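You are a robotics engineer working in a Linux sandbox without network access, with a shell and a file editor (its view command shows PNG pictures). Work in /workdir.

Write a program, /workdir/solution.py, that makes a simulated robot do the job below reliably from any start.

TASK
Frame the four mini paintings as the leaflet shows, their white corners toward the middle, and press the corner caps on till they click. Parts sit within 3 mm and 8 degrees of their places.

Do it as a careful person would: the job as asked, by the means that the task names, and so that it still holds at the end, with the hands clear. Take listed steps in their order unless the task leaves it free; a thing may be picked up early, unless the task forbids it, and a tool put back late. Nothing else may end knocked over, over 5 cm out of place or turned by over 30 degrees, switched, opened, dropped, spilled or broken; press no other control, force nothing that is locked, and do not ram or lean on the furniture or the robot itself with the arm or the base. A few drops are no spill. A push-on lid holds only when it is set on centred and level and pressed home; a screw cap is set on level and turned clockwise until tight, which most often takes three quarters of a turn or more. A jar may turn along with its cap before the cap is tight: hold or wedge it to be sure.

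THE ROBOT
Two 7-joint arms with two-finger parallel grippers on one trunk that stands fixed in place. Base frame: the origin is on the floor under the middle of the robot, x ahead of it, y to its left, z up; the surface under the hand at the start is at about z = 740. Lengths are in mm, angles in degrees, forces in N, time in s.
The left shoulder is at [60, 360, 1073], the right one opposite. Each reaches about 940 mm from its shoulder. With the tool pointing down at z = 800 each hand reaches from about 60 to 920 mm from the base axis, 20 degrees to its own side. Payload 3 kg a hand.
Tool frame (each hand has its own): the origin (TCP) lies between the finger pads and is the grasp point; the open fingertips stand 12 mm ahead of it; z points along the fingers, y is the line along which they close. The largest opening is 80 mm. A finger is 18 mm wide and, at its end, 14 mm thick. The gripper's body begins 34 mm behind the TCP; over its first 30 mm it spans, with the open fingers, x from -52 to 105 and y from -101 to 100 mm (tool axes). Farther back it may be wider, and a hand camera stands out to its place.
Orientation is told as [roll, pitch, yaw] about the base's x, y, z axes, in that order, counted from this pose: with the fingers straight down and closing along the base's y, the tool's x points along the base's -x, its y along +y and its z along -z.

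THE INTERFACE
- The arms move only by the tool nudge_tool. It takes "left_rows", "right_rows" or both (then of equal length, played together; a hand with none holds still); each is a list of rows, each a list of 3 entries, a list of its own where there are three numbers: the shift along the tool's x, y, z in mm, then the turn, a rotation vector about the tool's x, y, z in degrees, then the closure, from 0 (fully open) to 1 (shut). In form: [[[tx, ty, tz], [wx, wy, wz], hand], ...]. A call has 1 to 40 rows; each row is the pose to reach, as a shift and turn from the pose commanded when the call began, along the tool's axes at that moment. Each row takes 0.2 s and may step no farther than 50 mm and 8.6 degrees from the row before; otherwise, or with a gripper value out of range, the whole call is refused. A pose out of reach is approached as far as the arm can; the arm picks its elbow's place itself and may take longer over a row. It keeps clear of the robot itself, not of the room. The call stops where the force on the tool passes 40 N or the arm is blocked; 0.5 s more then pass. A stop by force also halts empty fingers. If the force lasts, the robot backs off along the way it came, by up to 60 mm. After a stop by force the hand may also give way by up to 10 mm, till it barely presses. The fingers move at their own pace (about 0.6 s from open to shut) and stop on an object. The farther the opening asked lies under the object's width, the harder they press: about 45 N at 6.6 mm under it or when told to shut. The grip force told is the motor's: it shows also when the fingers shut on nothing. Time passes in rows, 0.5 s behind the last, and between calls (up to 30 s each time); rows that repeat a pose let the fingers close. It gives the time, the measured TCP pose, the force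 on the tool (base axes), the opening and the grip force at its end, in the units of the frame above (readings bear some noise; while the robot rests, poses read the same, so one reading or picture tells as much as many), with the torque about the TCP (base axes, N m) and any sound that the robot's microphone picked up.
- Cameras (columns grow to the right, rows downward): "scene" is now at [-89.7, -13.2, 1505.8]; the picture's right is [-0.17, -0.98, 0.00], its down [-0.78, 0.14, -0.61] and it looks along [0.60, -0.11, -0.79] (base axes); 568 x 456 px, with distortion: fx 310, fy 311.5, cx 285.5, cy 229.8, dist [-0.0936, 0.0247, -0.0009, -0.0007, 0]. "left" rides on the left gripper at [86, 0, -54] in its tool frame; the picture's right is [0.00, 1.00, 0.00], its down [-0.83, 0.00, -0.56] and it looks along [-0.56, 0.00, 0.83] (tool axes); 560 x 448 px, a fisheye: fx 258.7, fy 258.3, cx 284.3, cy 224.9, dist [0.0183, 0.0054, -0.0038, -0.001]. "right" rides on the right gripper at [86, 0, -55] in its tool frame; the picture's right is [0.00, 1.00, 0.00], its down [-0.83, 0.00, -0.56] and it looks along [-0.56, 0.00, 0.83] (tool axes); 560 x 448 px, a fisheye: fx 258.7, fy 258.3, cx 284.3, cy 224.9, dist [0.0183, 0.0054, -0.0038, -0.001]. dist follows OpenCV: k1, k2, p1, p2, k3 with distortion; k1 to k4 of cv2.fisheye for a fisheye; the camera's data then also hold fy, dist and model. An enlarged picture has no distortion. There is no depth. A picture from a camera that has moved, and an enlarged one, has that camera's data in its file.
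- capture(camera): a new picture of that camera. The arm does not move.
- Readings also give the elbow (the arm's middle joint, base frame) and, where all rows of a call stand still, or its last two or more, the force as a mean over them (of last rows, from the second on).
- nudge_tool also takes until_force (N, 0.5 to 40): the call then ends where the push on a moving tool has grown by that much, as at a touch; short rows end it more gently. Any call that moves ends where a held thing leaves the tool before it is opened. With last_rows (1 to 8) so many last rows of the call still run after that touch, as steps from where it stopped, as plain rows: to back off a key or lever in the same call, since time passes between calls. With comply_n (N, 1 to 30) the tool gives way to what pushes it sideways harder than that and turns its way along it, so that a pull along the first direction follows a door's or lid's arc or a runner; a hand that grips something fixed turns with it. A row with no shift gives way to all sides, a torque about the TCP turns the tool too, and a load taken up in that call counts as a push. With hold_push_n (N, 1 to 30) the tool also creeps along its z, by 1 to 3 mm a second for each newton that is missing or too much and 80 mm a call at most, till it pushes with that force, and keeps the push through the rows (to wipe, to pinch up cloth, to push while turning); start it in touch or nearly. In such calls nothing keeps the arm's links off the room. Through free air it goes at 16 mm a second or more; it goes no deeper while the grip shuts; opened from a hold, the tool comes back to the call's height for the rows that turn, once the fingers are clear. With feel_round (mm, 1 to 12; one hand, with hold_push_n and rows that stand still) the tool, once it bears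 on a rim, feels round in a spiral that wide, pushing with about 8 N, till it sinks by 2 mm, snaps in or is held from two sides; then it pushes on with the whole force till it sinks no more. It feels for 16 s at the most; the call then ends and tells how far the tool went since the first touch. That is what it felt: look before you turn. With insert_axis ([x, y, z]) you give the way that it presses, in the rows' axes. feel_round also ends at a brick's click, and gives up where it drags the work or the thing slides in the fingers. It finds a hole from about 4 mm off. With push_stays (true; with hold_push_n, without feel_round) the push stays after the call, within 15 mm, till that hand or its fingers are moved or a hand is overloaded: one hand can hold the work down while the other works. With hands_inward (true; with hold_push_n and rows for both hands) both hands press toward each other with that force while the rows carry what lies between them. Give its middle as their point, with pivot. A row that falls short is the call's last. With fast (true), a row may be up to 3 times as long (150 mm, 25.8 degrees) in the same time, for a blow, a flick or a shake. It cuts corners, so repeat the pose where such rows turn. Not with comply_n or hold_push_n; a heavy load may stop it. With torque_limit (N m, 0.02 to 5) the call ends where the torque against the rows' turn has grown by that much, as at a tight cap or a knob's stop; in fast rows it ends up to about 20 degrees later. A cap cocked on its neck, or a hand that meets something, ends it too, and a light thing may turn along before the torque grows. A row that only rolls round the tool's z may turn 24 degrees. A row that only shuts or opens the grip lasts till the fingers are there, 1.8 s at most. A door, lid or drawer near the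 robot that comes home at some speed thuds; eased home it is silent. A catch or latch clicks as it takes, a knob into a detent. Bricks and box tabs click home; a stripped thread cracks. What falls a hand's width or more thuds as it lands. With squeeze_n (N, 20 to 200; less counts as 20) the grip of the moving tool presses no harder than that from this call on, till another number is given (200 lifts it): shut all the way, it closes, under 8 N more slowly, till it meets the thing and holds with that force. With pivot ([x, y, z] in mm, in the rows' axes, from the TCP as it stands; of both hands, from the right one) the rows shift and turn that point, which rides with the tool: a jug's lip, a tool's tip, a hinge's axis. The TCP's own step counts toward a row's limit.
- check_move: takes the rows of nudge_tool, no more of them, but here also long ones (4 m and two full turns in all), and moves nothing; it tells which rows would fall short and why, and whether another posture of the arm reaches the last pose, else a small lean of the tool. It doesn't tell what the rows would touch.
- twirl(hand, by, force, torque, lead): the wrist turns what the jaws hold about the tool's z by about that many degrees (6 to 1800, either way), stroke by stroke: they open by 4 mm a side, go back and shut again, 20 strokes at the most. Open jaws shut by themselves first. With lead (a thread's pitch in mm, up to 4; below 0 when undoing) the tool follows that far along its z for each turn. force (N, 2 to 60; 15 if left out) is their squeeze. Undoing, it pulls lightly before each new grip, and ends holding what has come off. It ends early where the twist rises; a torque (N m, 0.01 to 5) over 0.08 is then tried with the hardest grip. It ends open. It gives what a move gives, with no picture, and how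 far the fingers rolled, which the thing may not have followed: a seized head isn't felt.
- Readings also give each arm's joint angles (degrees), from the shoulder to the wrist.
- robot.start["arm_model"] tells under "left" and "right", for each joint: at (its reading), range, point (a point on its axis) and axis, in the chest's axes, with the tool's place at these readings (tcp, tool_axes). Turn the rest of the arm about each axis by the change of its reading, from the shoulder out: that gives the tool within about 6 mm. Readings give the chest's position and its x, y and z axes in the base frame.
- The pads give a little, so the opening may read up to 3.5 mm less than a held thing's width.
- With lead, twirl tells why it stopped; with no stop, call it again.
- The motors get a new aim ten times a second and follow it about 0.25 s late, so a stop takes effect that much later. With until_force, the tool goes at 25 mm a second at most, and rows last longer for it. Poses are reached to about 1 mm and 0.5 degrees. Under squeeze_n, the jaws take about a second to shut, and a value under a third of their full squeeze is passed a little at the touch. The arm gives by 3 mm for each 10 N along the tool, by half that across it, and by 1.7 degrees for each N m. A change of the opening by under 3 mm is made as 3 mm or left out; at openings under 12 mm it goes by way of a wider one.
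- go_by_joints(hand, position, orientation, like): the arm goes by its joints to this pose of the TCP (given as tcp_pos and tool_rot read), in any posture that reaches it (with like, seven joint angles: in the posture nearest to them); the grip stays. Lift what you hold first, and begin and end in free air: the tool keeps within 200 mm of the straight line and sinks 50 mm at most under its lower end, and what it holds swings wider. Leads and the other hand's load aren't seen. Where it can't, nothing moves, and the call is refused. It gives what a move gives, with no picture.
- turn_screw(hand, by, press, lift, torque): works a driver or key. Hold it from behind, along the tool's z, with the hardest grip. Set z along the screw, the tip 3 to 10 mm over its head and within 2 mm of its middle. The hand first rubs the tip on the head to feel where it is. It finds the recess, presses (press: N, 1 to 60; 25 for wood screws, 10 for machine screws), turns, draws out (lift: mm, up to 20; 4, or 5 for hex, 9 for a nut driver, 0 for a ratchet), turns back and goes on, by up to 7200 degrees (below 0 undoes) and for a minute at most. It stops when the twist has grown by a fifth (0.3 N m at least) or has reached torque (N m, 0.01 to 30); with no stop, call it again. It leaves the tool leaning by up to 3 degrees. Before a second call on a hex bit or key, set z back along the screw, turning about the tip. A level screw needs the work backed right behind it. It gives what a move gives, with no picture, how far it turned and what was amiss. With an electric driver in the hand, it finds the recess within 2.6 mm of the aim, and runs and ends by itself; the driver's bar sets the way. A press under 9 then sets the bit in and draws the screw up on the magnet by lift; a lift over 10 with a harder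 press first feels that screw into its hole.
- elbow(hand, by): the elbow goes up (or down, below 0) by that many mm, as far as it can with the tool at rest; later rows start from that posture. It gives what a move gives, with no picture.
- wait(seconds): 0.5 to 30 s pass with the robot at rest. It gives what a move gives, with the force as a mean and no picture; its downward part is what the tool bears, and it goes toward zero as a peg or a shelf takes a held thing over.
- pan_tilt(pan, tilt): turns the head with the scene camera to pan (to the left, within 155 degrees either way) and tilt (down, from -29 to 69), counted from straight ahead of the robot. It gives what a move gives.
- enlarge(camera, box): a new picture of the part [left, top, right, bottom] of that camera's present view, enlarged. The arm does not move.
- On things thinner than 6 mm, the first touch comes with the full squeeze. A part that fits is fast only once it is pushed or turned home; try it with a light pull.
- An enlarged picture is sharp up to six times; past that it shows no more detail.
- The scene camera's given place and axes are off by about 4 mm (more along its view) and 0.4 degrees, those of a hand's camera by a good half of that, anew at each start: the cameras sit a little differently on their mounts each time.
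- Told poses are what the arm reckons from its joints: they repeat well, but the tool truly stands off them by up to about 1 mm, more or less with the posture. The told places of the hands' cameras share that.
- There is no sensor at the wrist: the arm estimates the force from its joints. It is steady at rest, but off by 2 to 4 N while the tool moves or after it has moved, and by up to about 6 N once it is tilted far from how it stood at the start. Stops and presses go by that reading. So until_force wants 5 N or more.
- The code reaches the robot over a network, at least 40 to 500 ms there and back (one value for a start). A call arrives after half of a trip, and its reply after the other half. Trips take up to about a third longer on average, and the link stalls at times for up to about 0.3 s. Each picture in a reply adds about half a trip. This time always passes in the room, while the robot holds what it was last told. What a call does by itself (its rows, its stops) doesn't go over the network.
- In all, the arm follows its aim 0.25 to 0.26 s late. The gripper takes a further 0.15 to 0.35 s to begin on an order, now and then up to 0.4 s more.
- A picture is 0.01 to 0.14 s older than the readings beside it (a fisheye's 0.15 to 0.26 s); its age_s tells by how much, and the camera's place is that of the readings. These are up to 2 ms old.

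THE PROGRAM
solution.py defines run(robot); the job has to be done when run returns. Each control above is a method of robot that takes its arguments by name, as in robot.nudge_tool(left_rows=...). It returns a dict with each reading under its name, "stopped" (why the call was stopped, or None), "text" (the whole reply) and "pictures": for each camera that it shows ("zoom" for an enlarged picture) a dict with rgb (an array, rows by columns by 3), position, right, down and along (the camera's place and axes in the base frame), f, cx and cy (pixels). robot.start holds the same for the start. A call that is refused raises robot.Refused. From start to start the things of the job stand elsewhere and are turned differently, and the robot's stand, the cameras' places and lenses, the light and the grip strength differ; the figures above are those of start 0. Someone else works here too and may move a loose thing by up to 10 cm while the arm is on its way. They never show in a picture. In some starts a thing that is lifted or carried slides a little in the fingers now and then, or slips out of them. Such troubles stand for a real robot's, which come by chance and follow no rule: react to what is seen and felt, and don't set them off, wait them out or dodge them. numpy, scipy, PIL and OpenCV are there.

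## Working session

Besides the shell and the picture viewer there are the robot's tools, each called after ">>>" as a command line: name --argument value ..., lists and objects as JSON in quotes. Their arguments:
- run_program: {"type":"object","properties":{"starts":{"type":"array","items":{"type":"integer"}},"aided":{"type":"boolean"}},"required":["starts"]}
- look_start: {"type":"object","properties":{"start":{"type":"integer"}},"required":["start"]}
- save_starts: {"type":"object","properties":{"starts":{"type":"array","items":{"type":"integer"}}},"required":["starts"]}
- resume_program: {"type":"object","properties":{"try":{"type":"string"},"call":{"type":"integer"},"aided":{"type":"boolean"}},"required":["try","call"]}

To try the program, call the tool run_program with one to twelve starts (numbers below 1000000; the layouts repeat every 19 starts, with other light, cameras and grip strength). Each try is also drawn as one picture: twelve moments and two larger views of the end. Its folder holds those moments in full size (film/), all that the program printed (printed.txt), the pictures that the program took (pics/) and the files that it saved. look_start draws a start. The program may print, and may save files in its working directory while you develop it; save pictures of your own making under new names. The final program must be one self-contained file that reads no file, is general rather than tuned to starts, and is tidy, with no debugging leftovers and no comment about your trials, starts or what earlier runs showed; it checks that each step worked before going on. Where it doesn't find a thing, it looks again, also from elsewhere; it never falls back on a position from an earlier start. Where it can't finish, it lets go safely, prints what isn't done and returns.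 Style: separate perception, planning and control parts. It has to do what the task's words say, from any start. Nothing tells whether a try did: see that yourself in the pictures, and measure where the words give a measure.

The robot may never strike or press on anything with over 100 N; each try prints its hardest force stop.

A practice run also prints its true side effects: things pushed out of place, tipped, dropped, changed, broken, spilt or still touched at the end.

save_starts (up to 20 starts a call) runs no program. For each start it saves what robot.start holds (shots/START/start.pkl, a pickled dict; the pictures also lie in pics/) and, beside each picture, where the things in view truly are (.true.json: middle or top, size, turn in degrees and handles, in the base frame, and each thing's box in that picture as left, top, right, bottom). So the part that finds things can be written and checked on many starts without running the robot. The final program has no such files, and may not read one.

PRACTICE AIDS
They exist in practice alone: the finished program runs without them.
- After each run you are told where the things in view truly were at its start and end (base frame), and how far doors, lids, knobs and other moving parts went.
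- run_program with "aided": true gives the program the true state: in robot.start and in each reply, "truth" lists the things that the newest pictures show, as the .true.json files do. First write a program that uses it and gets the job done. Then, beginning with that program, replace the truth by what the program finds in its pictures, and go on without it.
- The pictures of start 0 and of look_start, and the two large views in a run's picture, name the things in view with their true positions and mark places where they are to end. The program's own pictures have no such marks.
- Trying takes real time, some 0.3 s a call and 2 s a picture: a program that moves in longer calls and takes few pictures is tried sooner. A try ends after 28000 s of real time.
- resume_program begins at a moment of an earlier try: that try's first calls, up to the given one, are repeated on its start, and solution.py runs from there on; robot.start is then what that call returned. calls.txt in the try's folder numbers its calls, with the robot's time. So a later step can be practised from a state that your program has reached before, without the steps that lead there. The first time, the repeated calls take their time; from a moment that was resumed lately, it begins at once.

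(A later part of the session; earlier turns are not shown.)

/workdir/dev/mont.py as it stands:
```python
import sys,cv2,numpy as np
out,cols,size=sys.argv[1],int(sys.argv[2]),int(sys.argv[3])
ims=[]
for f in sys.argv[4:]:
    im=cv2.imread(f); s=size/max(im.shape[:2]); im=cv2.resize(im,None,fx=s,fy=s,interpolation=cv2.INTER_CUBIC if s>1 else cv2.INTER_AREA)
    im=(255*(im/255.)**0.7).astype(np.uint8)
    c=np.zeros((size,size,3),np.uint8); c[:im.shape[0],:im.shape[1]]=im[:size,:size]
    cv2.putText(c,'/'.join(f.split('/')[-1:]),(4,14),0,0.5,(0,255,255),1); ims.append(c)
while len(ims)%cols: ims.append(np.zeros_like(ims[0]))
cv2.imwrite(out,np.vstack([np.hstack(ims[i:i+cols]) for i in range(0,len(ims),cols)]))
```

```bash
cd /workdir && cat src/f_find.py
```

```text
# ======================================================================================
# Perception: finding the board, the leaflet and the parts
# ======================================================================================

TABLE_HEIGHT = 740.0
SEARCH_STEP = 4.0
OUTWARD = (-EX, EX, -EY, EY)
# The ranges of log(red / green) and log(green / blue), measured against the bare work board.
TINTS = {'teal': ((-9, -0.18), (-0.12, 0.25)), 'pink': ((0.33, 9), (-9, -0.2)), 'blue': ((-0.8, 0.02), (-9, -0.2)),
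         'gold': ((0.08, 0.5), (0.62, 9)), 'dark wood': ((0.24, 0.46), (0.2, 0.7)),
         'pale wood': ((0.12, 0.32), (0.18, 0.6)), 'neutral': ((-0.1, 0.11), (-0.12, 0.16))}


def chroma(colours):
    logs = np.log(colours + 0.03)
    return logs[..., :2] - logs[..., 1:]


def likeness(colours, tint):
    """From 0 to 1, how much balanced colours look like the tint."""
    low, high = np.transpose(TINTS[tint])
    ratios = chroma(colours)
    return np.clip(0.5 + np.minimum(ratios - low, high - ratios).min(-1) / 0.05, 0, 1)


def board_grey(picture, board):
    """The colour of the bare work board in a picture."""
    points = apply(board, grid(np.arange(-165, 140, 8), [*range(-350, -130, 8), *range(134, 351, 8)], [0]))
    colours = picture.sample(picture.project(points[picture.shows(points)])[0])
    middle = np.zeros(2)
    for radius in (0.3, 0.15, 0.08, 0.08):
        plain = np.linalg.norm(chroma(colours) - middle, axis=1) < radius
        middle = np.median(chroma(colours[plain]), axis=0)
    return np.median(colours[plain], axis=0)


def find_board_roughly(picture):
    """The likeliest pose of the board in an overview, as a cool slab with a dark panel, and its score."""
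    step = 5.0
    xs, ys = np.arange(150, 1000, step), np.arange(-750, 750, step)
    logs = np.log(picture.colours(grid(xs, ys, [TABLE_HEIGHT + 20])) + 0.04).reshape(len(xs), len(ys), 3)
    warmth, light = logs[..., 0] - logs[..., 2], logs.mean(2)
    offsets = np.arange(-430, 431, step)

    def mean(image, mask):
        return cv2.filter2D(image.astype(np.float32), -1, (mask / mask.sum()).astype(np.float32))

    found = []
    for yaw in range(-60, 61, 4):
        x, y, _ = np.moveaxis((grid(offsets, offsets, [0]) @ rot(EZ * yaw)).reshape(len(offsets), -1, 3), -1, 0)
        off_panel = np.maximum(np.abs(x) - 94, np.abs(y) - 114)
        off_board = np.maximum(np.abs(x - BOARD_SPAN[0].mean()) - 160, np.abs(y) - 360)
        dark = mean(light, (off_panel > 11) & (off_panel < 41)) - mean(light, off_panel < -4)
        cool = mean(warmth, (off_board > 5) & (off_board < 30)) - mean(warmth, (off_board < 0) & (off_panel > 11))
        score = np.maximum(dark, 0) * np.maximum(cool, 0)
        i, j = np.unravel_index(np.argmax(score), score.shape)
        found.append((pose(rot(EZ * yaw), (xs[i], ys[j], TABLE_HEIGHT + BOARD_THICKNESS)), score[i, j]))
    return max(found, key=lambda entry: entry[1])


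def register(pictures, board, occluders):
    """The board's level pose near board. Each picture's camera is corrected so that it sees the board just there."""
    board = fit(BOARD, board, pictures, (15, 15, 0.5, 0.01, 0.01, 3), (25, 15, 8, 4, 2), occluders)
    for picture in pictures:
        seen = fit(BOARD, board, [picture], (2, 2, 2, 0.25, 0.25, 0.25), (4, 2.5, 1.5, 1), occluders)
        picture.correct(board @ inverse(seen))
    return board


def over_views(pictures, points, rate, occluders=Boxes(), floor=0.3):
    """For each row of points, the mean of rate(picture, rows) over those that the pictures show, near ones counting most."""
    total, amount = np.zeros((2, len(points)))
    for picture in pictures:
        middles = points.mean(1)
        distance = np.linalg.norm(middles - picture.eye, axis=1)
        rows = np.nonzero((distance < 520) & picture.shows(middles, occluders))[0]
        for chunk in np.array_split(rows, len(rows) // 8000 + 1) if len(rows) else ():
            values, weights = rate(picture, chunk)
            weights = weights * picture.project(points[chunk])[1] * (350 / distance[chunk, None]) ** 3
            total[chunk] += (values * weights).mean(1)
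            amount[chunk] += weights.mean(1)
    return total / np.maximum(amount, floor)


def tint_score(pictures, points, tint, occluders=Boxes()):
    """For each row of points, how much of it the pictures show in the tint."""
    return over_views(pictures, points, lambda picture, rows: (likeness(picture.colours(points[rows]), tint), 1.0),
                      occluders)


def edge_score(pictures, shape, frames, occluders):
    """For each pose of the shape, roughly how much of its outline the pictures show."""
    pick = np.linspace(0, len(shape.points) - 1, 64).astype(int)
    points = apply_each(frames, shape.points[pick])

    def rate(picture, rows):
        rotations = frames[rows, :3, :3]
        way = unit(np.einsum('ni,nij->nj', picture.eye - frames[rows, :3, 3], rotations))
        facing = np.einsum('pkj,nj->npk', shape.normals[pick], way).max(2) > 0.1
        return picture.edges(points[rows], shape.tangents[pick] @ rotations.transpose(0, 2, 1)), facing

    return over_views(pictures, points, rate, occluders, floor=0.2)


def hole_score(pictures, shape, frames, occluders):
    """For each pose of the shape, how dark the pictures are where its holes should show."""
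    points = apply_each(frames, shape.holes[:, :3])

    def rate(picture, rows):
        upward = np.sum(unit(picture.eye - frames[rows, :3, 3]) * frames[rows, :3, 2], axis=1)
        return picture.dark_spots(points[rows]), upward[:, None] * shape.holes[:, 3] > 0.25

    return over_views(pictures, points, rate, occluders, floor=0.1)


def find_leaflet(pictures, board):
    """The pose of the middle of the leaflet's lower edge, or None."""
    xs, ys = np.arange(150, 380, 4), np.arange(-600, 601, 4)
    points = apply(board, grid(xs, ys, [-BOARD_THICKNESS]))[:, None]
    paper = (tint_score(pictures, points, 'neutral') - tint_score(pictures, points, 'pale wood')).reshape(len(xs), -1)
    along = np.linspace(-200, 200, 30)
    inside = np.vstack([grid([7], along, [0]), grid([12, 18, 24], [-202, -196, 196, 202], [0])])
    outside = np.vstack([grid([-7], along, [0]), grid([-2, 4, 10], [-232, -224, 224, 232], [0])])
    frames = poses(rot(np.arange(-24, 25, 2)[:, None] * EZ)[:, None],
                   grid(np.arange(156, 320, 4), np.arange(-320, 321, 8), [-BOARD_THICKNESS]))

    def mean(marks):
        cells = np.rint((apply_each(frames, marks)[..., :2] - (xs[0], ys[0])) / 4).astype(int)
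        return paper[tuple(np.moveaxis(np.clip(cells, 0, np.array(paper.shape) - 1), -1, 0))].mean(1)

    scores = mean(inside) - mean(outside)
    if scores.max() < 0.6:
        return None
    screens = board_boxes().moved(board)
    return fit(leaflet_shape(), board @ frames[np.argmax(scores)], pictures, (3, 5, 4, 0.01, 0.05, 1.5), (6, 4, 3, 2), screens)


def off_board(spots):
    """How far spots in the board's frame lie outside each of its four edges."""
    return np.stack([BOARD_SPAN[0, 0] - spots[..., 0], spots[..., 0] - BOARD_SPAN[0, 1],
                     BOARD_SPAN[1, 0] - spots[..., 1], spots[..., 1] - BOARD_SPAN[1, 1]], axis=-1)


def off_board_direction(board, frame):
    """The outward direction at the edge of the board that a pose is nearest to, or farthest beyond."""
    return board[:3, :3] @ OUTWARD[np.argmax(off_board(apply(inverse(board), frame[:3, 3])))]


def resting_poses(kind, spots, step):
    """The poses, in the board's frame, in which a part can rest over the spots: flat, or leaning on the board's edge."""
    yaws = rot(np.arange(0, 180, 3 if kind.slender else 7.5)[:, None] * EZ)
    sides = [np.eye(3), rot(90 * EX), rot(-90 * EX), rot(180 * EX)][:4 if kind.slender else 2]
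    outside = off_board(spots)
    floor = np.where(outside.max(1) > 0, -BOARD_THICKNESS, 0.0)
    found = [poses((yaws @ side)[:, None], np.column_stack([spots[:, :2], floor + np.abs(side[2]) @ kind.half]))
             for side in sides]
    for edge, outward in enumerate(OUTWARD):
        near = spots[(outside.argmax(1) == edge) & (outside[:, edge] > -step)]
        overhang = off_board(near)[:, edge]
        reach = np.abs(outward @ yaws)[:, :2] @ kind.half[:2]
        slope = np.arange(BOARD_THICKNESS + 3, 2 * kind.half[0], 4.0)
        lean = np.arcsin(BOARD_THICKNESS / slope)
        needed = (slope - reach[:, None]) * np.cos(lean) + kind.half[2] * np.sin(lean)
        i, j, k = np.nonzero((np.abs(overhang[:, None, None] - needed) < step / 2) & (slope < 2 * reach[:, None] + 4))
        if len(i):
            middles = near[i] + (needed[j, k] - overhang[i])[:, None] * outward
            middles[:, 2] = reach[j] * np.sin(lean[k]) + kind.half[2] * np.cos(lean[k]) - BOARD_THICKNESS
            found.append(poses(rot(np.degrees(lean[k])[:, None] * np.cross(EZ, outward)) @ yaws[j], middles))
    return np.concatenate(found)


def lies_flat(frame):
    return np.abs(frame[2, :3]).max() > np.cos(np.radians(2.5))


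def at_rest(kind, frame, board):
    """The pose in which a part comes to rest on the board when it is let go at frame."""
    side = np.argmax(np.abs(frame[2, :3]))
    rotation = swing(frame[:3, side] * np.sign(frame[2, side]), EZ) @ frame[:3, :3]
    return pose(rotation, (*frame[:2, 3], board[2, 3] + kind.half[side]))


def nearest_views(pictures, point):
    shown = [picture for picture in pictures if picture.shows(point[None])[0]]
    return sorted(shown, key=lambda picture: np.linalg.norm(picture.eye - point))[:3]


def inner_points(kind):
    """Points well inside a part."""
    if kind.slender:
        return grid(np.linspace(-0.78, 0.78, 9), [0], [0]) * kind.half
    return grid([-0.7, 0, 0.7], [-0.55, 0.55], [0]) * kind.half


def judge(kind, frame, pictures, occluders):
    """A part at frame, scored by how well its edges, colour, holes and ends show in the pictures."""
    def tinted(points, *others):
        return tint_score(pictures, apply(frame, points)[:, None], kind.tint, sum(others, occluders))

    score = support(kind.shape, frame, pictures, occluders)[0] * tinted(inner_points(kind)).mean() ** 0.5
    if len(kind.shape.holes):
        score *= 0.6 + 0.4 * hole_score(pictures, kind.shape, frame[None], occluders)[0]
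    if kind.slender:
        ends = grid([-1, 1], [0], [0]) * kind.half + kind.solids.frames[0, :3, 3]
        score *= (0.6 + 0.4 * tinted(ends * (0.95, 1, 1)).min()) * (1.0 if tilt(frame) < 120 else 0.75)
        score *= 1.0 - 0.4 * tinted(ends * (1.1, 1, 1), kind.solids.moved(frame).grown(2)).max()
    return Part(kind, frame, score)


def refine(kind, frame, pictures, occluders, reaches=(4, 2.5, 1.5, 1)):
    """The part near frame that fits the pictures best."""
    spread = (4, 4, 0.7, 0.3, 0.3, 6) if lies_flat(frame) else (4, 4, 3, 5, 5, 6)
    return judge(kind, fit(kind.shape, frame, pictures, spread, reaches, occluders), pictures, occluders)


def search(kind, pictures, board, spots, occluders, tries):
    """Likely parts of a kind over the spots (in the board's frame)."""
    spots = spots + EZ * np.where(off_board(spots).max(1) > 0, -3.0, 9.0)[:, None]
    spots = spots[tint_score(pictures, apply(board, spots)[:, None], kind.tint, occluders) > 0.45]
    frames = board @ resting_poses(kind, spots, SEARCH_STEP)
    if kind is SPACER:
        frames = frames[hole_score(pictures, kind.shape, frames, occluders) > 0.25]
    points = inner_points(kind)
    frames = frames[tint_score(pictures, apply_each(frames, points[[0, -1]]), kind.tint) > 0.35]
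    colour = tint_score(pictures, apply_each(frames, points), kind.tint, occluders)
    best = np.argsort(-colour)[:min(40000, np.sum(colour > 0.5))]
    frames = frames[best]
    scores = colour[best] * edge_score(pictures, kind.shape, frames, occluders) * (1 - tilt(frames) / 900)
    ends = apply_each(frames, grid([-1, 1], [0], [0]) * kind.half)
    found = []
    while len(found) < tries and scores.max(initial=0) > 0.15:
        best = np.argmax(scores)
        found.append(refine(kind, frames[best], nearest_views(pictures, frames[best, :3, 3]), occluders))
        moved = np.minimum(*[np.linalg.norm(ends - pair, axis=2).max(1) for pair in (ends[best], ends[best, ::-1])])
        alike = frames[:, :3, 2] @ frames[best, :3, 2] > 0.95
        scores = scores * np.where(moved < 0.7 * kind.half[0], np.where(alike & (moved < 9), 0.0, 0.85), 1.0)
    return found


def search_caps(pictures, board, spots, occluders):
    """Small golden blobs over the spots, as upright caps."""
    spots = spots + EZ * (CAP.half[2] - BOARD_THICKNESS * (off_board(spots).max(1) > 0))[:, None]
    ring = rot(np.arange(0, 360, 45)[:, None] * EZ) @ EX
    frames = board @ poses(np.eye(3), spots)
    inside = tint_score(pictures, apply_each(frames, 4.5 * ring), 'gold', occluders)
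    frames, inside = frames[inside > 0.25], inside[inside > 0.25]
    scores = inside - 1.5 * tint_score(pictures, apply_each(frames, 17 * ring), 'gold', occluders)
    found = []
    while scores.max(initial=0) > 0.15:
        best = np.argmax(scores)
        distance = np.linalg.norm(frames[:, :2, 3] - frames[best, :2, 3], axis=1)
        weights = np.maximum(scores - 0.6 * scores[best], 0) * (distance < 9)
        frame = frames[best].copy()
        frame[:2, 3] = weights @ frames[:, :2, 3] / weights.sum()
        found.append(Part(CAP, frame, 0.5 * scores[best]))
        scores[distance < 14] = 0
    return found


def whiteness(kind, frame, pictures, occluders):
    """How white a painting's white corner shows if it is at frame; a third where no picture shows that face."""
    points = apply(frame, kind.white_corner * np.array([[1, 1, 1], [0.88, 1, 1], [1, 0.82, 1], [1.08, 1.1, 1]]))
    facing = [picture for picture in pictures if unit(picture.eye - points[0]) @ frame[:3, 2] > 0.2]

    def rate(picture, rows):
        colours = picture.colours(points[rows, None])
        return likeness(colours, 'neutral') * np.clip((colours.mean(-1) - 0.8) / 0.5, 0, 1), 1.0

    shown = any(picture.shows(points, occluders).any() for picture in facing)
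    return over_views(facing, points[:, None], rate, occluders).mean() if shown else 0.3


def oriented(part, pictures, board, occluders, before=None):
    """The part with its top side settled, which its outline leaves open.

    A painting tells it by its white corner. A spacer is taken to have kept its top side if it was seen before,
    and else to have it up or, having tipped off the board, away from the board.
    """
    frames = [part.frame @ turn(axis, 180) for axis in (np.zeros(3), EX, EY, EZ)]
    if part.kind.white_corner:
        part.frame = max(frames, key=lambda frame: whiteness(part.kind, frame, pictures, occluders))
    elif part.kind is SPACER:
        top = EZ + 0.3 * off_board_direction(board, part.frame) + (0 if before is None else 0.8 * before[:3, 2])
        part.frame = max(frames[:2], key=lambda frame: frame[:3, 2] @ top)
    return part


def find_parts(pictures, scene, spots):
    """The best of the parts that the scene lacks which the pictures show over the spots."""
    board, wanted, found = scene.board, scene.missing(), []
    for group in (PAINTINGS, [LONG_RAIL, SHORT_RAIL], [SPACER], [CAP]):
        occluders, candidates = scene.screens() + solids_of(found), []
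        for kind in group:
            if kind in wanted:
                candidates += (search_caps(pictures, board, spots, occluders) if kind is CAP else
                               search(kind, pictures, board, spots, occluders, 5 + 5 * wanted.count(kind)))
        for part in sorted(candidates, key=lambda part: -part.score * scene.trust(part)):
            needed = sum(other.kind is part.kind for other in found) < wanted.count(part.kind)
            if needed and part.score > 0.15 and not part.solids.grown(-3).touching(solids_of(scene.parts + found)).any():
                found.append(oriented(part, pictures, board, occluders))
    return found


# ======================================================================================
# Perception: close looks at a single part
# ======================================================================================

CLEAR_SCORE = 0.4


def close_score(kind, frame, pictures, occluders):
    """From 0 to 1, how well close pictures bear out a part at frame."""
    colour = tint_score(pictures, apply(frame, inner_points(kind))[:, None], kind.tint).mean()
    score = support(kind.shape, frame, pictures, occluders)[0] * min(1.0, 0.3 + 1.5 * colour)
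    return score * cap_end_score(frame, pictures, occluders) if kind is CAP else score


def cap_end_score(frame, pictures, occluders):
    """How well it agrees with the pictures that a cap at frame has its dark hole in its base and none in its top."""
    ring = rot(np.outer(np.arange(0, 360, 30), EZ)) @ EX
    scores = [1.0]
    for picture, end in itertools.product(pictures, (-1, 1)):
        middle = apply(frame, end * CAP.half[2] * EZ)
        if end * unit(picture.eye - middle) @ frame[:3, 2] > 0.25 and picture.shows(middle[None], occluders)[0]:
            inner, outer = (np.median(picture.colours(middle + radius * ring @ frame[:3, :3].T).mean(1))
                            for radius in (1.8, 4.8))
            hollow = np.clip(np.log((outer + 0.02) / (inner + 0.02)) / 0.5 - 0.3, 0, 1)
            scores.append(1 - 0.3 * (hollow if end > 0 else 1 - hollow))
    return min(scores)


def guesses(part, pictures, board, occluders):
    """Poses to start from in a close look at a part: it may lie on another side than it seemed from afar."""
    if part.kind is CAP:
        spots = apply(inverse(board), part.frame[:3, 3]) * (1, 1, 0) + grid(*[np.arange(-16, 17, 2)] * 2, [0])
        blobs = [blob.frame for blob in search_caps(pictures[-1:], board, spots, occluders)[:2]]
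        sides = [np.eye(4), turn(EX, 180)] + [shift(z=0.75) @ turn(EZ, yaw) @ turn(EY, 90) for yaw in range(0, 360, 20)]
        return [part.frame] + [blob @ side for blob in blobs for side in sides]
    if part.kind.slender:
        frames = [part.frame @ turn(EX, angle) for angle in range(0, 360, 90)]
        heights = [part.kind.half[1 + np.argmax(np.abs(frame[2, 1:3]))] for frame in frames]
        return [raised(frame, height - heights[0]) for frame, height in zip(frames, heights)]
    return [part.frame] + [shift(*step) @ part.frame for step in 6 * np.array([EX, -EX, EY, -EY])]


def examine(part, pictures, board, occluders):
    """A loose part as close pictures show it, scored by the last of them."""
    def settled(frame, reaches):
        spread = (3, 3, 1.5, 0.3, 0.3, 8) if lies_flat(frame) else (3, 3, 3, 5, 5, 6)
        frame = fit(part.kind.shape, frame, pictures, spread, reaches, occluders)
        return Part(part.kind, frame, close_score(part.kind, frame, pictures, occluders))

    found = sorted((settled(frame, (4, 2, 1)) for frame in guesses(part, pictures, board, occluders)),
                   key=lambda guess: -guess.score)
    best = max((settled(guess.frame, (1.5, 0.8, 0.5)) for guess in found[:3]), key=lambda guess: guess.score)
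    best.score = close_score(part.kind, best.frame, pictures[-1:], occluders)
    return oriented(best, pictures, board, occluders, part.frame)


def measure_grip(kind, tool, grip, pictures):
    """The tool's pose in the frame of the part between its jaws, which may have slid, and how clearly that shows."""
    def settled(frame, spread, reaches):
        frame = fit(kind.shape, frame, pictures, spread, reaches, basis=tool[:3, :3])
        return frame, support(kind.shape, frame, pictures)[0]

    held = inverse(grip)
    found = [settled(tool @ held, (2, 0.3, 1, 0.6, 1.5, 0.6), (3, 2, 1, 0.6))]
    if found[0][1] < 0.5:
        for along, down, angle in grid([-8, 0, 8], [-5, 0, 5], [-12, 0, 12]):
            slid = tool @ shift(along, 0, down) @ turn(EY, angle) @ held
            found.append(settled(slid, (4, 0.3, 3, 0.6, 6, 0.6), (5, 3, 1.5, 0.6)))
    frame, score = max(found, key=lambda entry: entry[1] + 0.05 * (entry is found[0]))
    return inverse(frame) @ tool, score


def find_post(tip, pictures, occluders):
    """The pose of a post's top near tip, and how clearly it shows."""
    frames = [fit(POST_TIP, shift(*step) @ tip, pictures, (1, 1, 0.1, 0.01, 0.01, 0.01), (0.9, 0.5, 0.3), occluders)
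              for step in grid(*[np.linspace(-2.4, 2.4, 5)] * 2, [0])]
    return max(((frame, support(POST_TIP, frame, pictures, occluders)[0]) for frame in frames), key=lambda pair: pair[1])


def find_seated(kind, target, pictures, occluders):
    """The part that should sit at target, as the pictures show it."""
    sideways = 0.5 if kind is CAP else 1.5
    frames = [fit(kind.shape, raised(target, height), pictures, (sideways, sideways, 3, 3, 3, 2), (3, 2, 1, 0.6), occluders)
              for height in (0, 4, 9)]
    found = [Part(kind, frame, support(kind.shape, frame, pictures, occluders)[0]) for frame in frames]
    return max(found, key=lambda part: part.score + 0.05 * (part is found[0]))


class Scene:
    """What is known of the table: the board, the leaflet (in the board's frame) and the parts."""

    SIDES = Boxes.spanning((-900, 900, -900, 900, -60, -BOARD_THICKNESS), (-400, 600, -900, -650, -60, 900),
                           (-220, 600, 545, 900, -60, 45))

    def __init__(self, board):
        self.board = self.surveyed_board = board
        self.leaflet = Boxes.spanning((160, 400, -450, 450, -20, 270))
        self.parts, self.refuted = [], []

    def move_board(self, board, surveyed=False):
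        """Take the board to be at another pose, and all that lies about along with it.

        Single pictures only adjust the pose; they start from the surveyed one, so that their errors do not add up.
        """
        if surveyed:
            self.surveyed_board = board
        for part in self.parts:
            if not part.held:
                part.frame = board @ inverse(self.board) @ part.frame
        self.board = board

    def lying(self, without=None):
        return solids_of([part for part in self.parts if part is not without and not part.held])

    def fixed(self):
        """The board and what has been fitted on it."""
        return board_boxes().moved(self.board) + solids_of([part for part in self.parts if part.place is not None])

    def obstacles(self, without=None):
        return (board_boxes() + self.SIDES + self.leaflet.grown(1)).moved(self.board) + self.lying(without)

    def screens(self, without=None):
        """What may hide a part from a camera."""
        return ((board_boxes(3.0) + self.leaflet).moved(self.board) + self.lying(without)).grown(-0.3)

    def overhang(self, part):
        """How far a part's middle lies outside the board."""
        return off_board(apply(inverse(self.board), part.frame[:3, 3])).max()

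    def free_places(self, kind):
        return [place for place in kind.places if not any(part.place is place for part in self.parts)]

    def loose(self, kinds):
        return [part for part in self.parts if part.kind in kinds and part.place is None]

    def step(self):
        """The kinds of part that the leaflet asks for next; none when the frame is done."""
        return next((kinds for kinds in STEPS if any(self.free_places(kind) for kind in kinds)), [])

    def due(self):
        """The loose parts to deal with now. Caps behind the board come first, as the frame would shut them in."""
        behind = [part for part in self.loose([CAP])
                  if off_board(apply(inverse(self.board), part.frame[:3, 3]))[1] > -6 and part.setbacks < 5]
        return behind or self.loose(self.step())

    def missing(self):
        """One entry for each part that is not known to be anywhere."""
        return [kind for kind in KINDS for _ in range(len(kind.places) - sum(part.kind is kind for part in self.parts))]

    def refute(self, part):
        self.parts.remove(part)
        self.refuted.append(part)

    def trust(self, part):
        """Lower for a find where a close look has shown that no such part is."""
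        return 0.5 ** sum(other.kind is part.kind and apart(other.frame, part.frame)[0] < 12 for other in self.refuted)

    def spots(self, near=None, radius=140.0):
        """Points of the board's plane, in its frame, where parts may lie: all, or those near a point of the room."""
        spots = grid(np.arange(-215, 260, SEARCH_STEP), np.arange(-520, 521, SEARCH_STEP), [0])
        spots = spots[(np.abs(spots[:, 0] - 4) > 112) | (np.abs(spots[:, 1]) > 126)]
        if near is None:
            return spots
        return spots[np.linalg.norm((apply(self.board, spots) - near)[:, :2], axis=1) < radius]
```

```bash
cd /workdir && R=runs/014_start52 && ls $R | head -80 | tr '\n' ' ' && python3 dev/mont.py v/a.png 3 500 $R/d0176_ex.jpg $R/d0179_ex.jpg $R/d0190_ex.jpg $R/d0267_ex.jpg $R/d0277_ex.jpg $R/d0289_ex.jpg
```

```text
calls.txt d0040_ex.jpg d0043_ex.jpg d0058_ex.jpg d0061_ex.jpg d0069_sight.jpg d0075_seat.jpg d0079_ex.jpg d0082_ex.jpg d0092_sight.jpg d0100_seat.jpg d0104_ex.jpg d0107_ex.jpg d0117_sight.jpg d0124_seat.jpg d0128_ex.jpg d0131_ex.jpg d0141_sight.jpg d0148_seat.jpg d0152_ex.jpg d0155_ex.jpg d0165_sight.jpg d0172_seat.jpg d0176_ex.jpg d0179_ex.jpg d0182_ex.jpg d0190_ex.jpg d0202_ex.jpg d0205_ex.jpg d0218_ex.jpg d0221_ex.jpg d0229_sight.jpg d0235_seat.jpg d0267_ex.jpg d0277_ex.jpg d0289_ex.jpg d0298_ex.jpg d0308_ex.jpg d0320_ex.jpg d0329_ex.jpg d0339_ex.jpg d0349_ex.jpg d0387_ex.jpg d0399_ex.jpg d0411_ex.jpg d0421_ex.jpg d0433_ex.jpg d0443_ex.jpg d0455_ex.jpg d0467_ex.jpg d0477_ex.jpg d0487_ex.jpg d0499_ex.jpg d0510_ex.jpg d0520_ex.jpg d0558_ex.jpg d0570_ex.jpg d0580_ex.jpg d0592_ex.jpg d0602_ex.jpg d0640_ex.jpg d0650_ex.jpg d0660_ex.jpg d0670_ex.jpg d0680_ex.jpg d0718_ex.jpg d0728_ex.jpg d0738_ex.jpg d0748_ex.jpg film film.png log.txt p0036_find.pkl p0036_state.pkl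 p0040_ex.pkl p0043_ex.pkl p0054_state.pkl p0058_ex.pkl p0061_ex.pkl p0069_grip.pkl 
```

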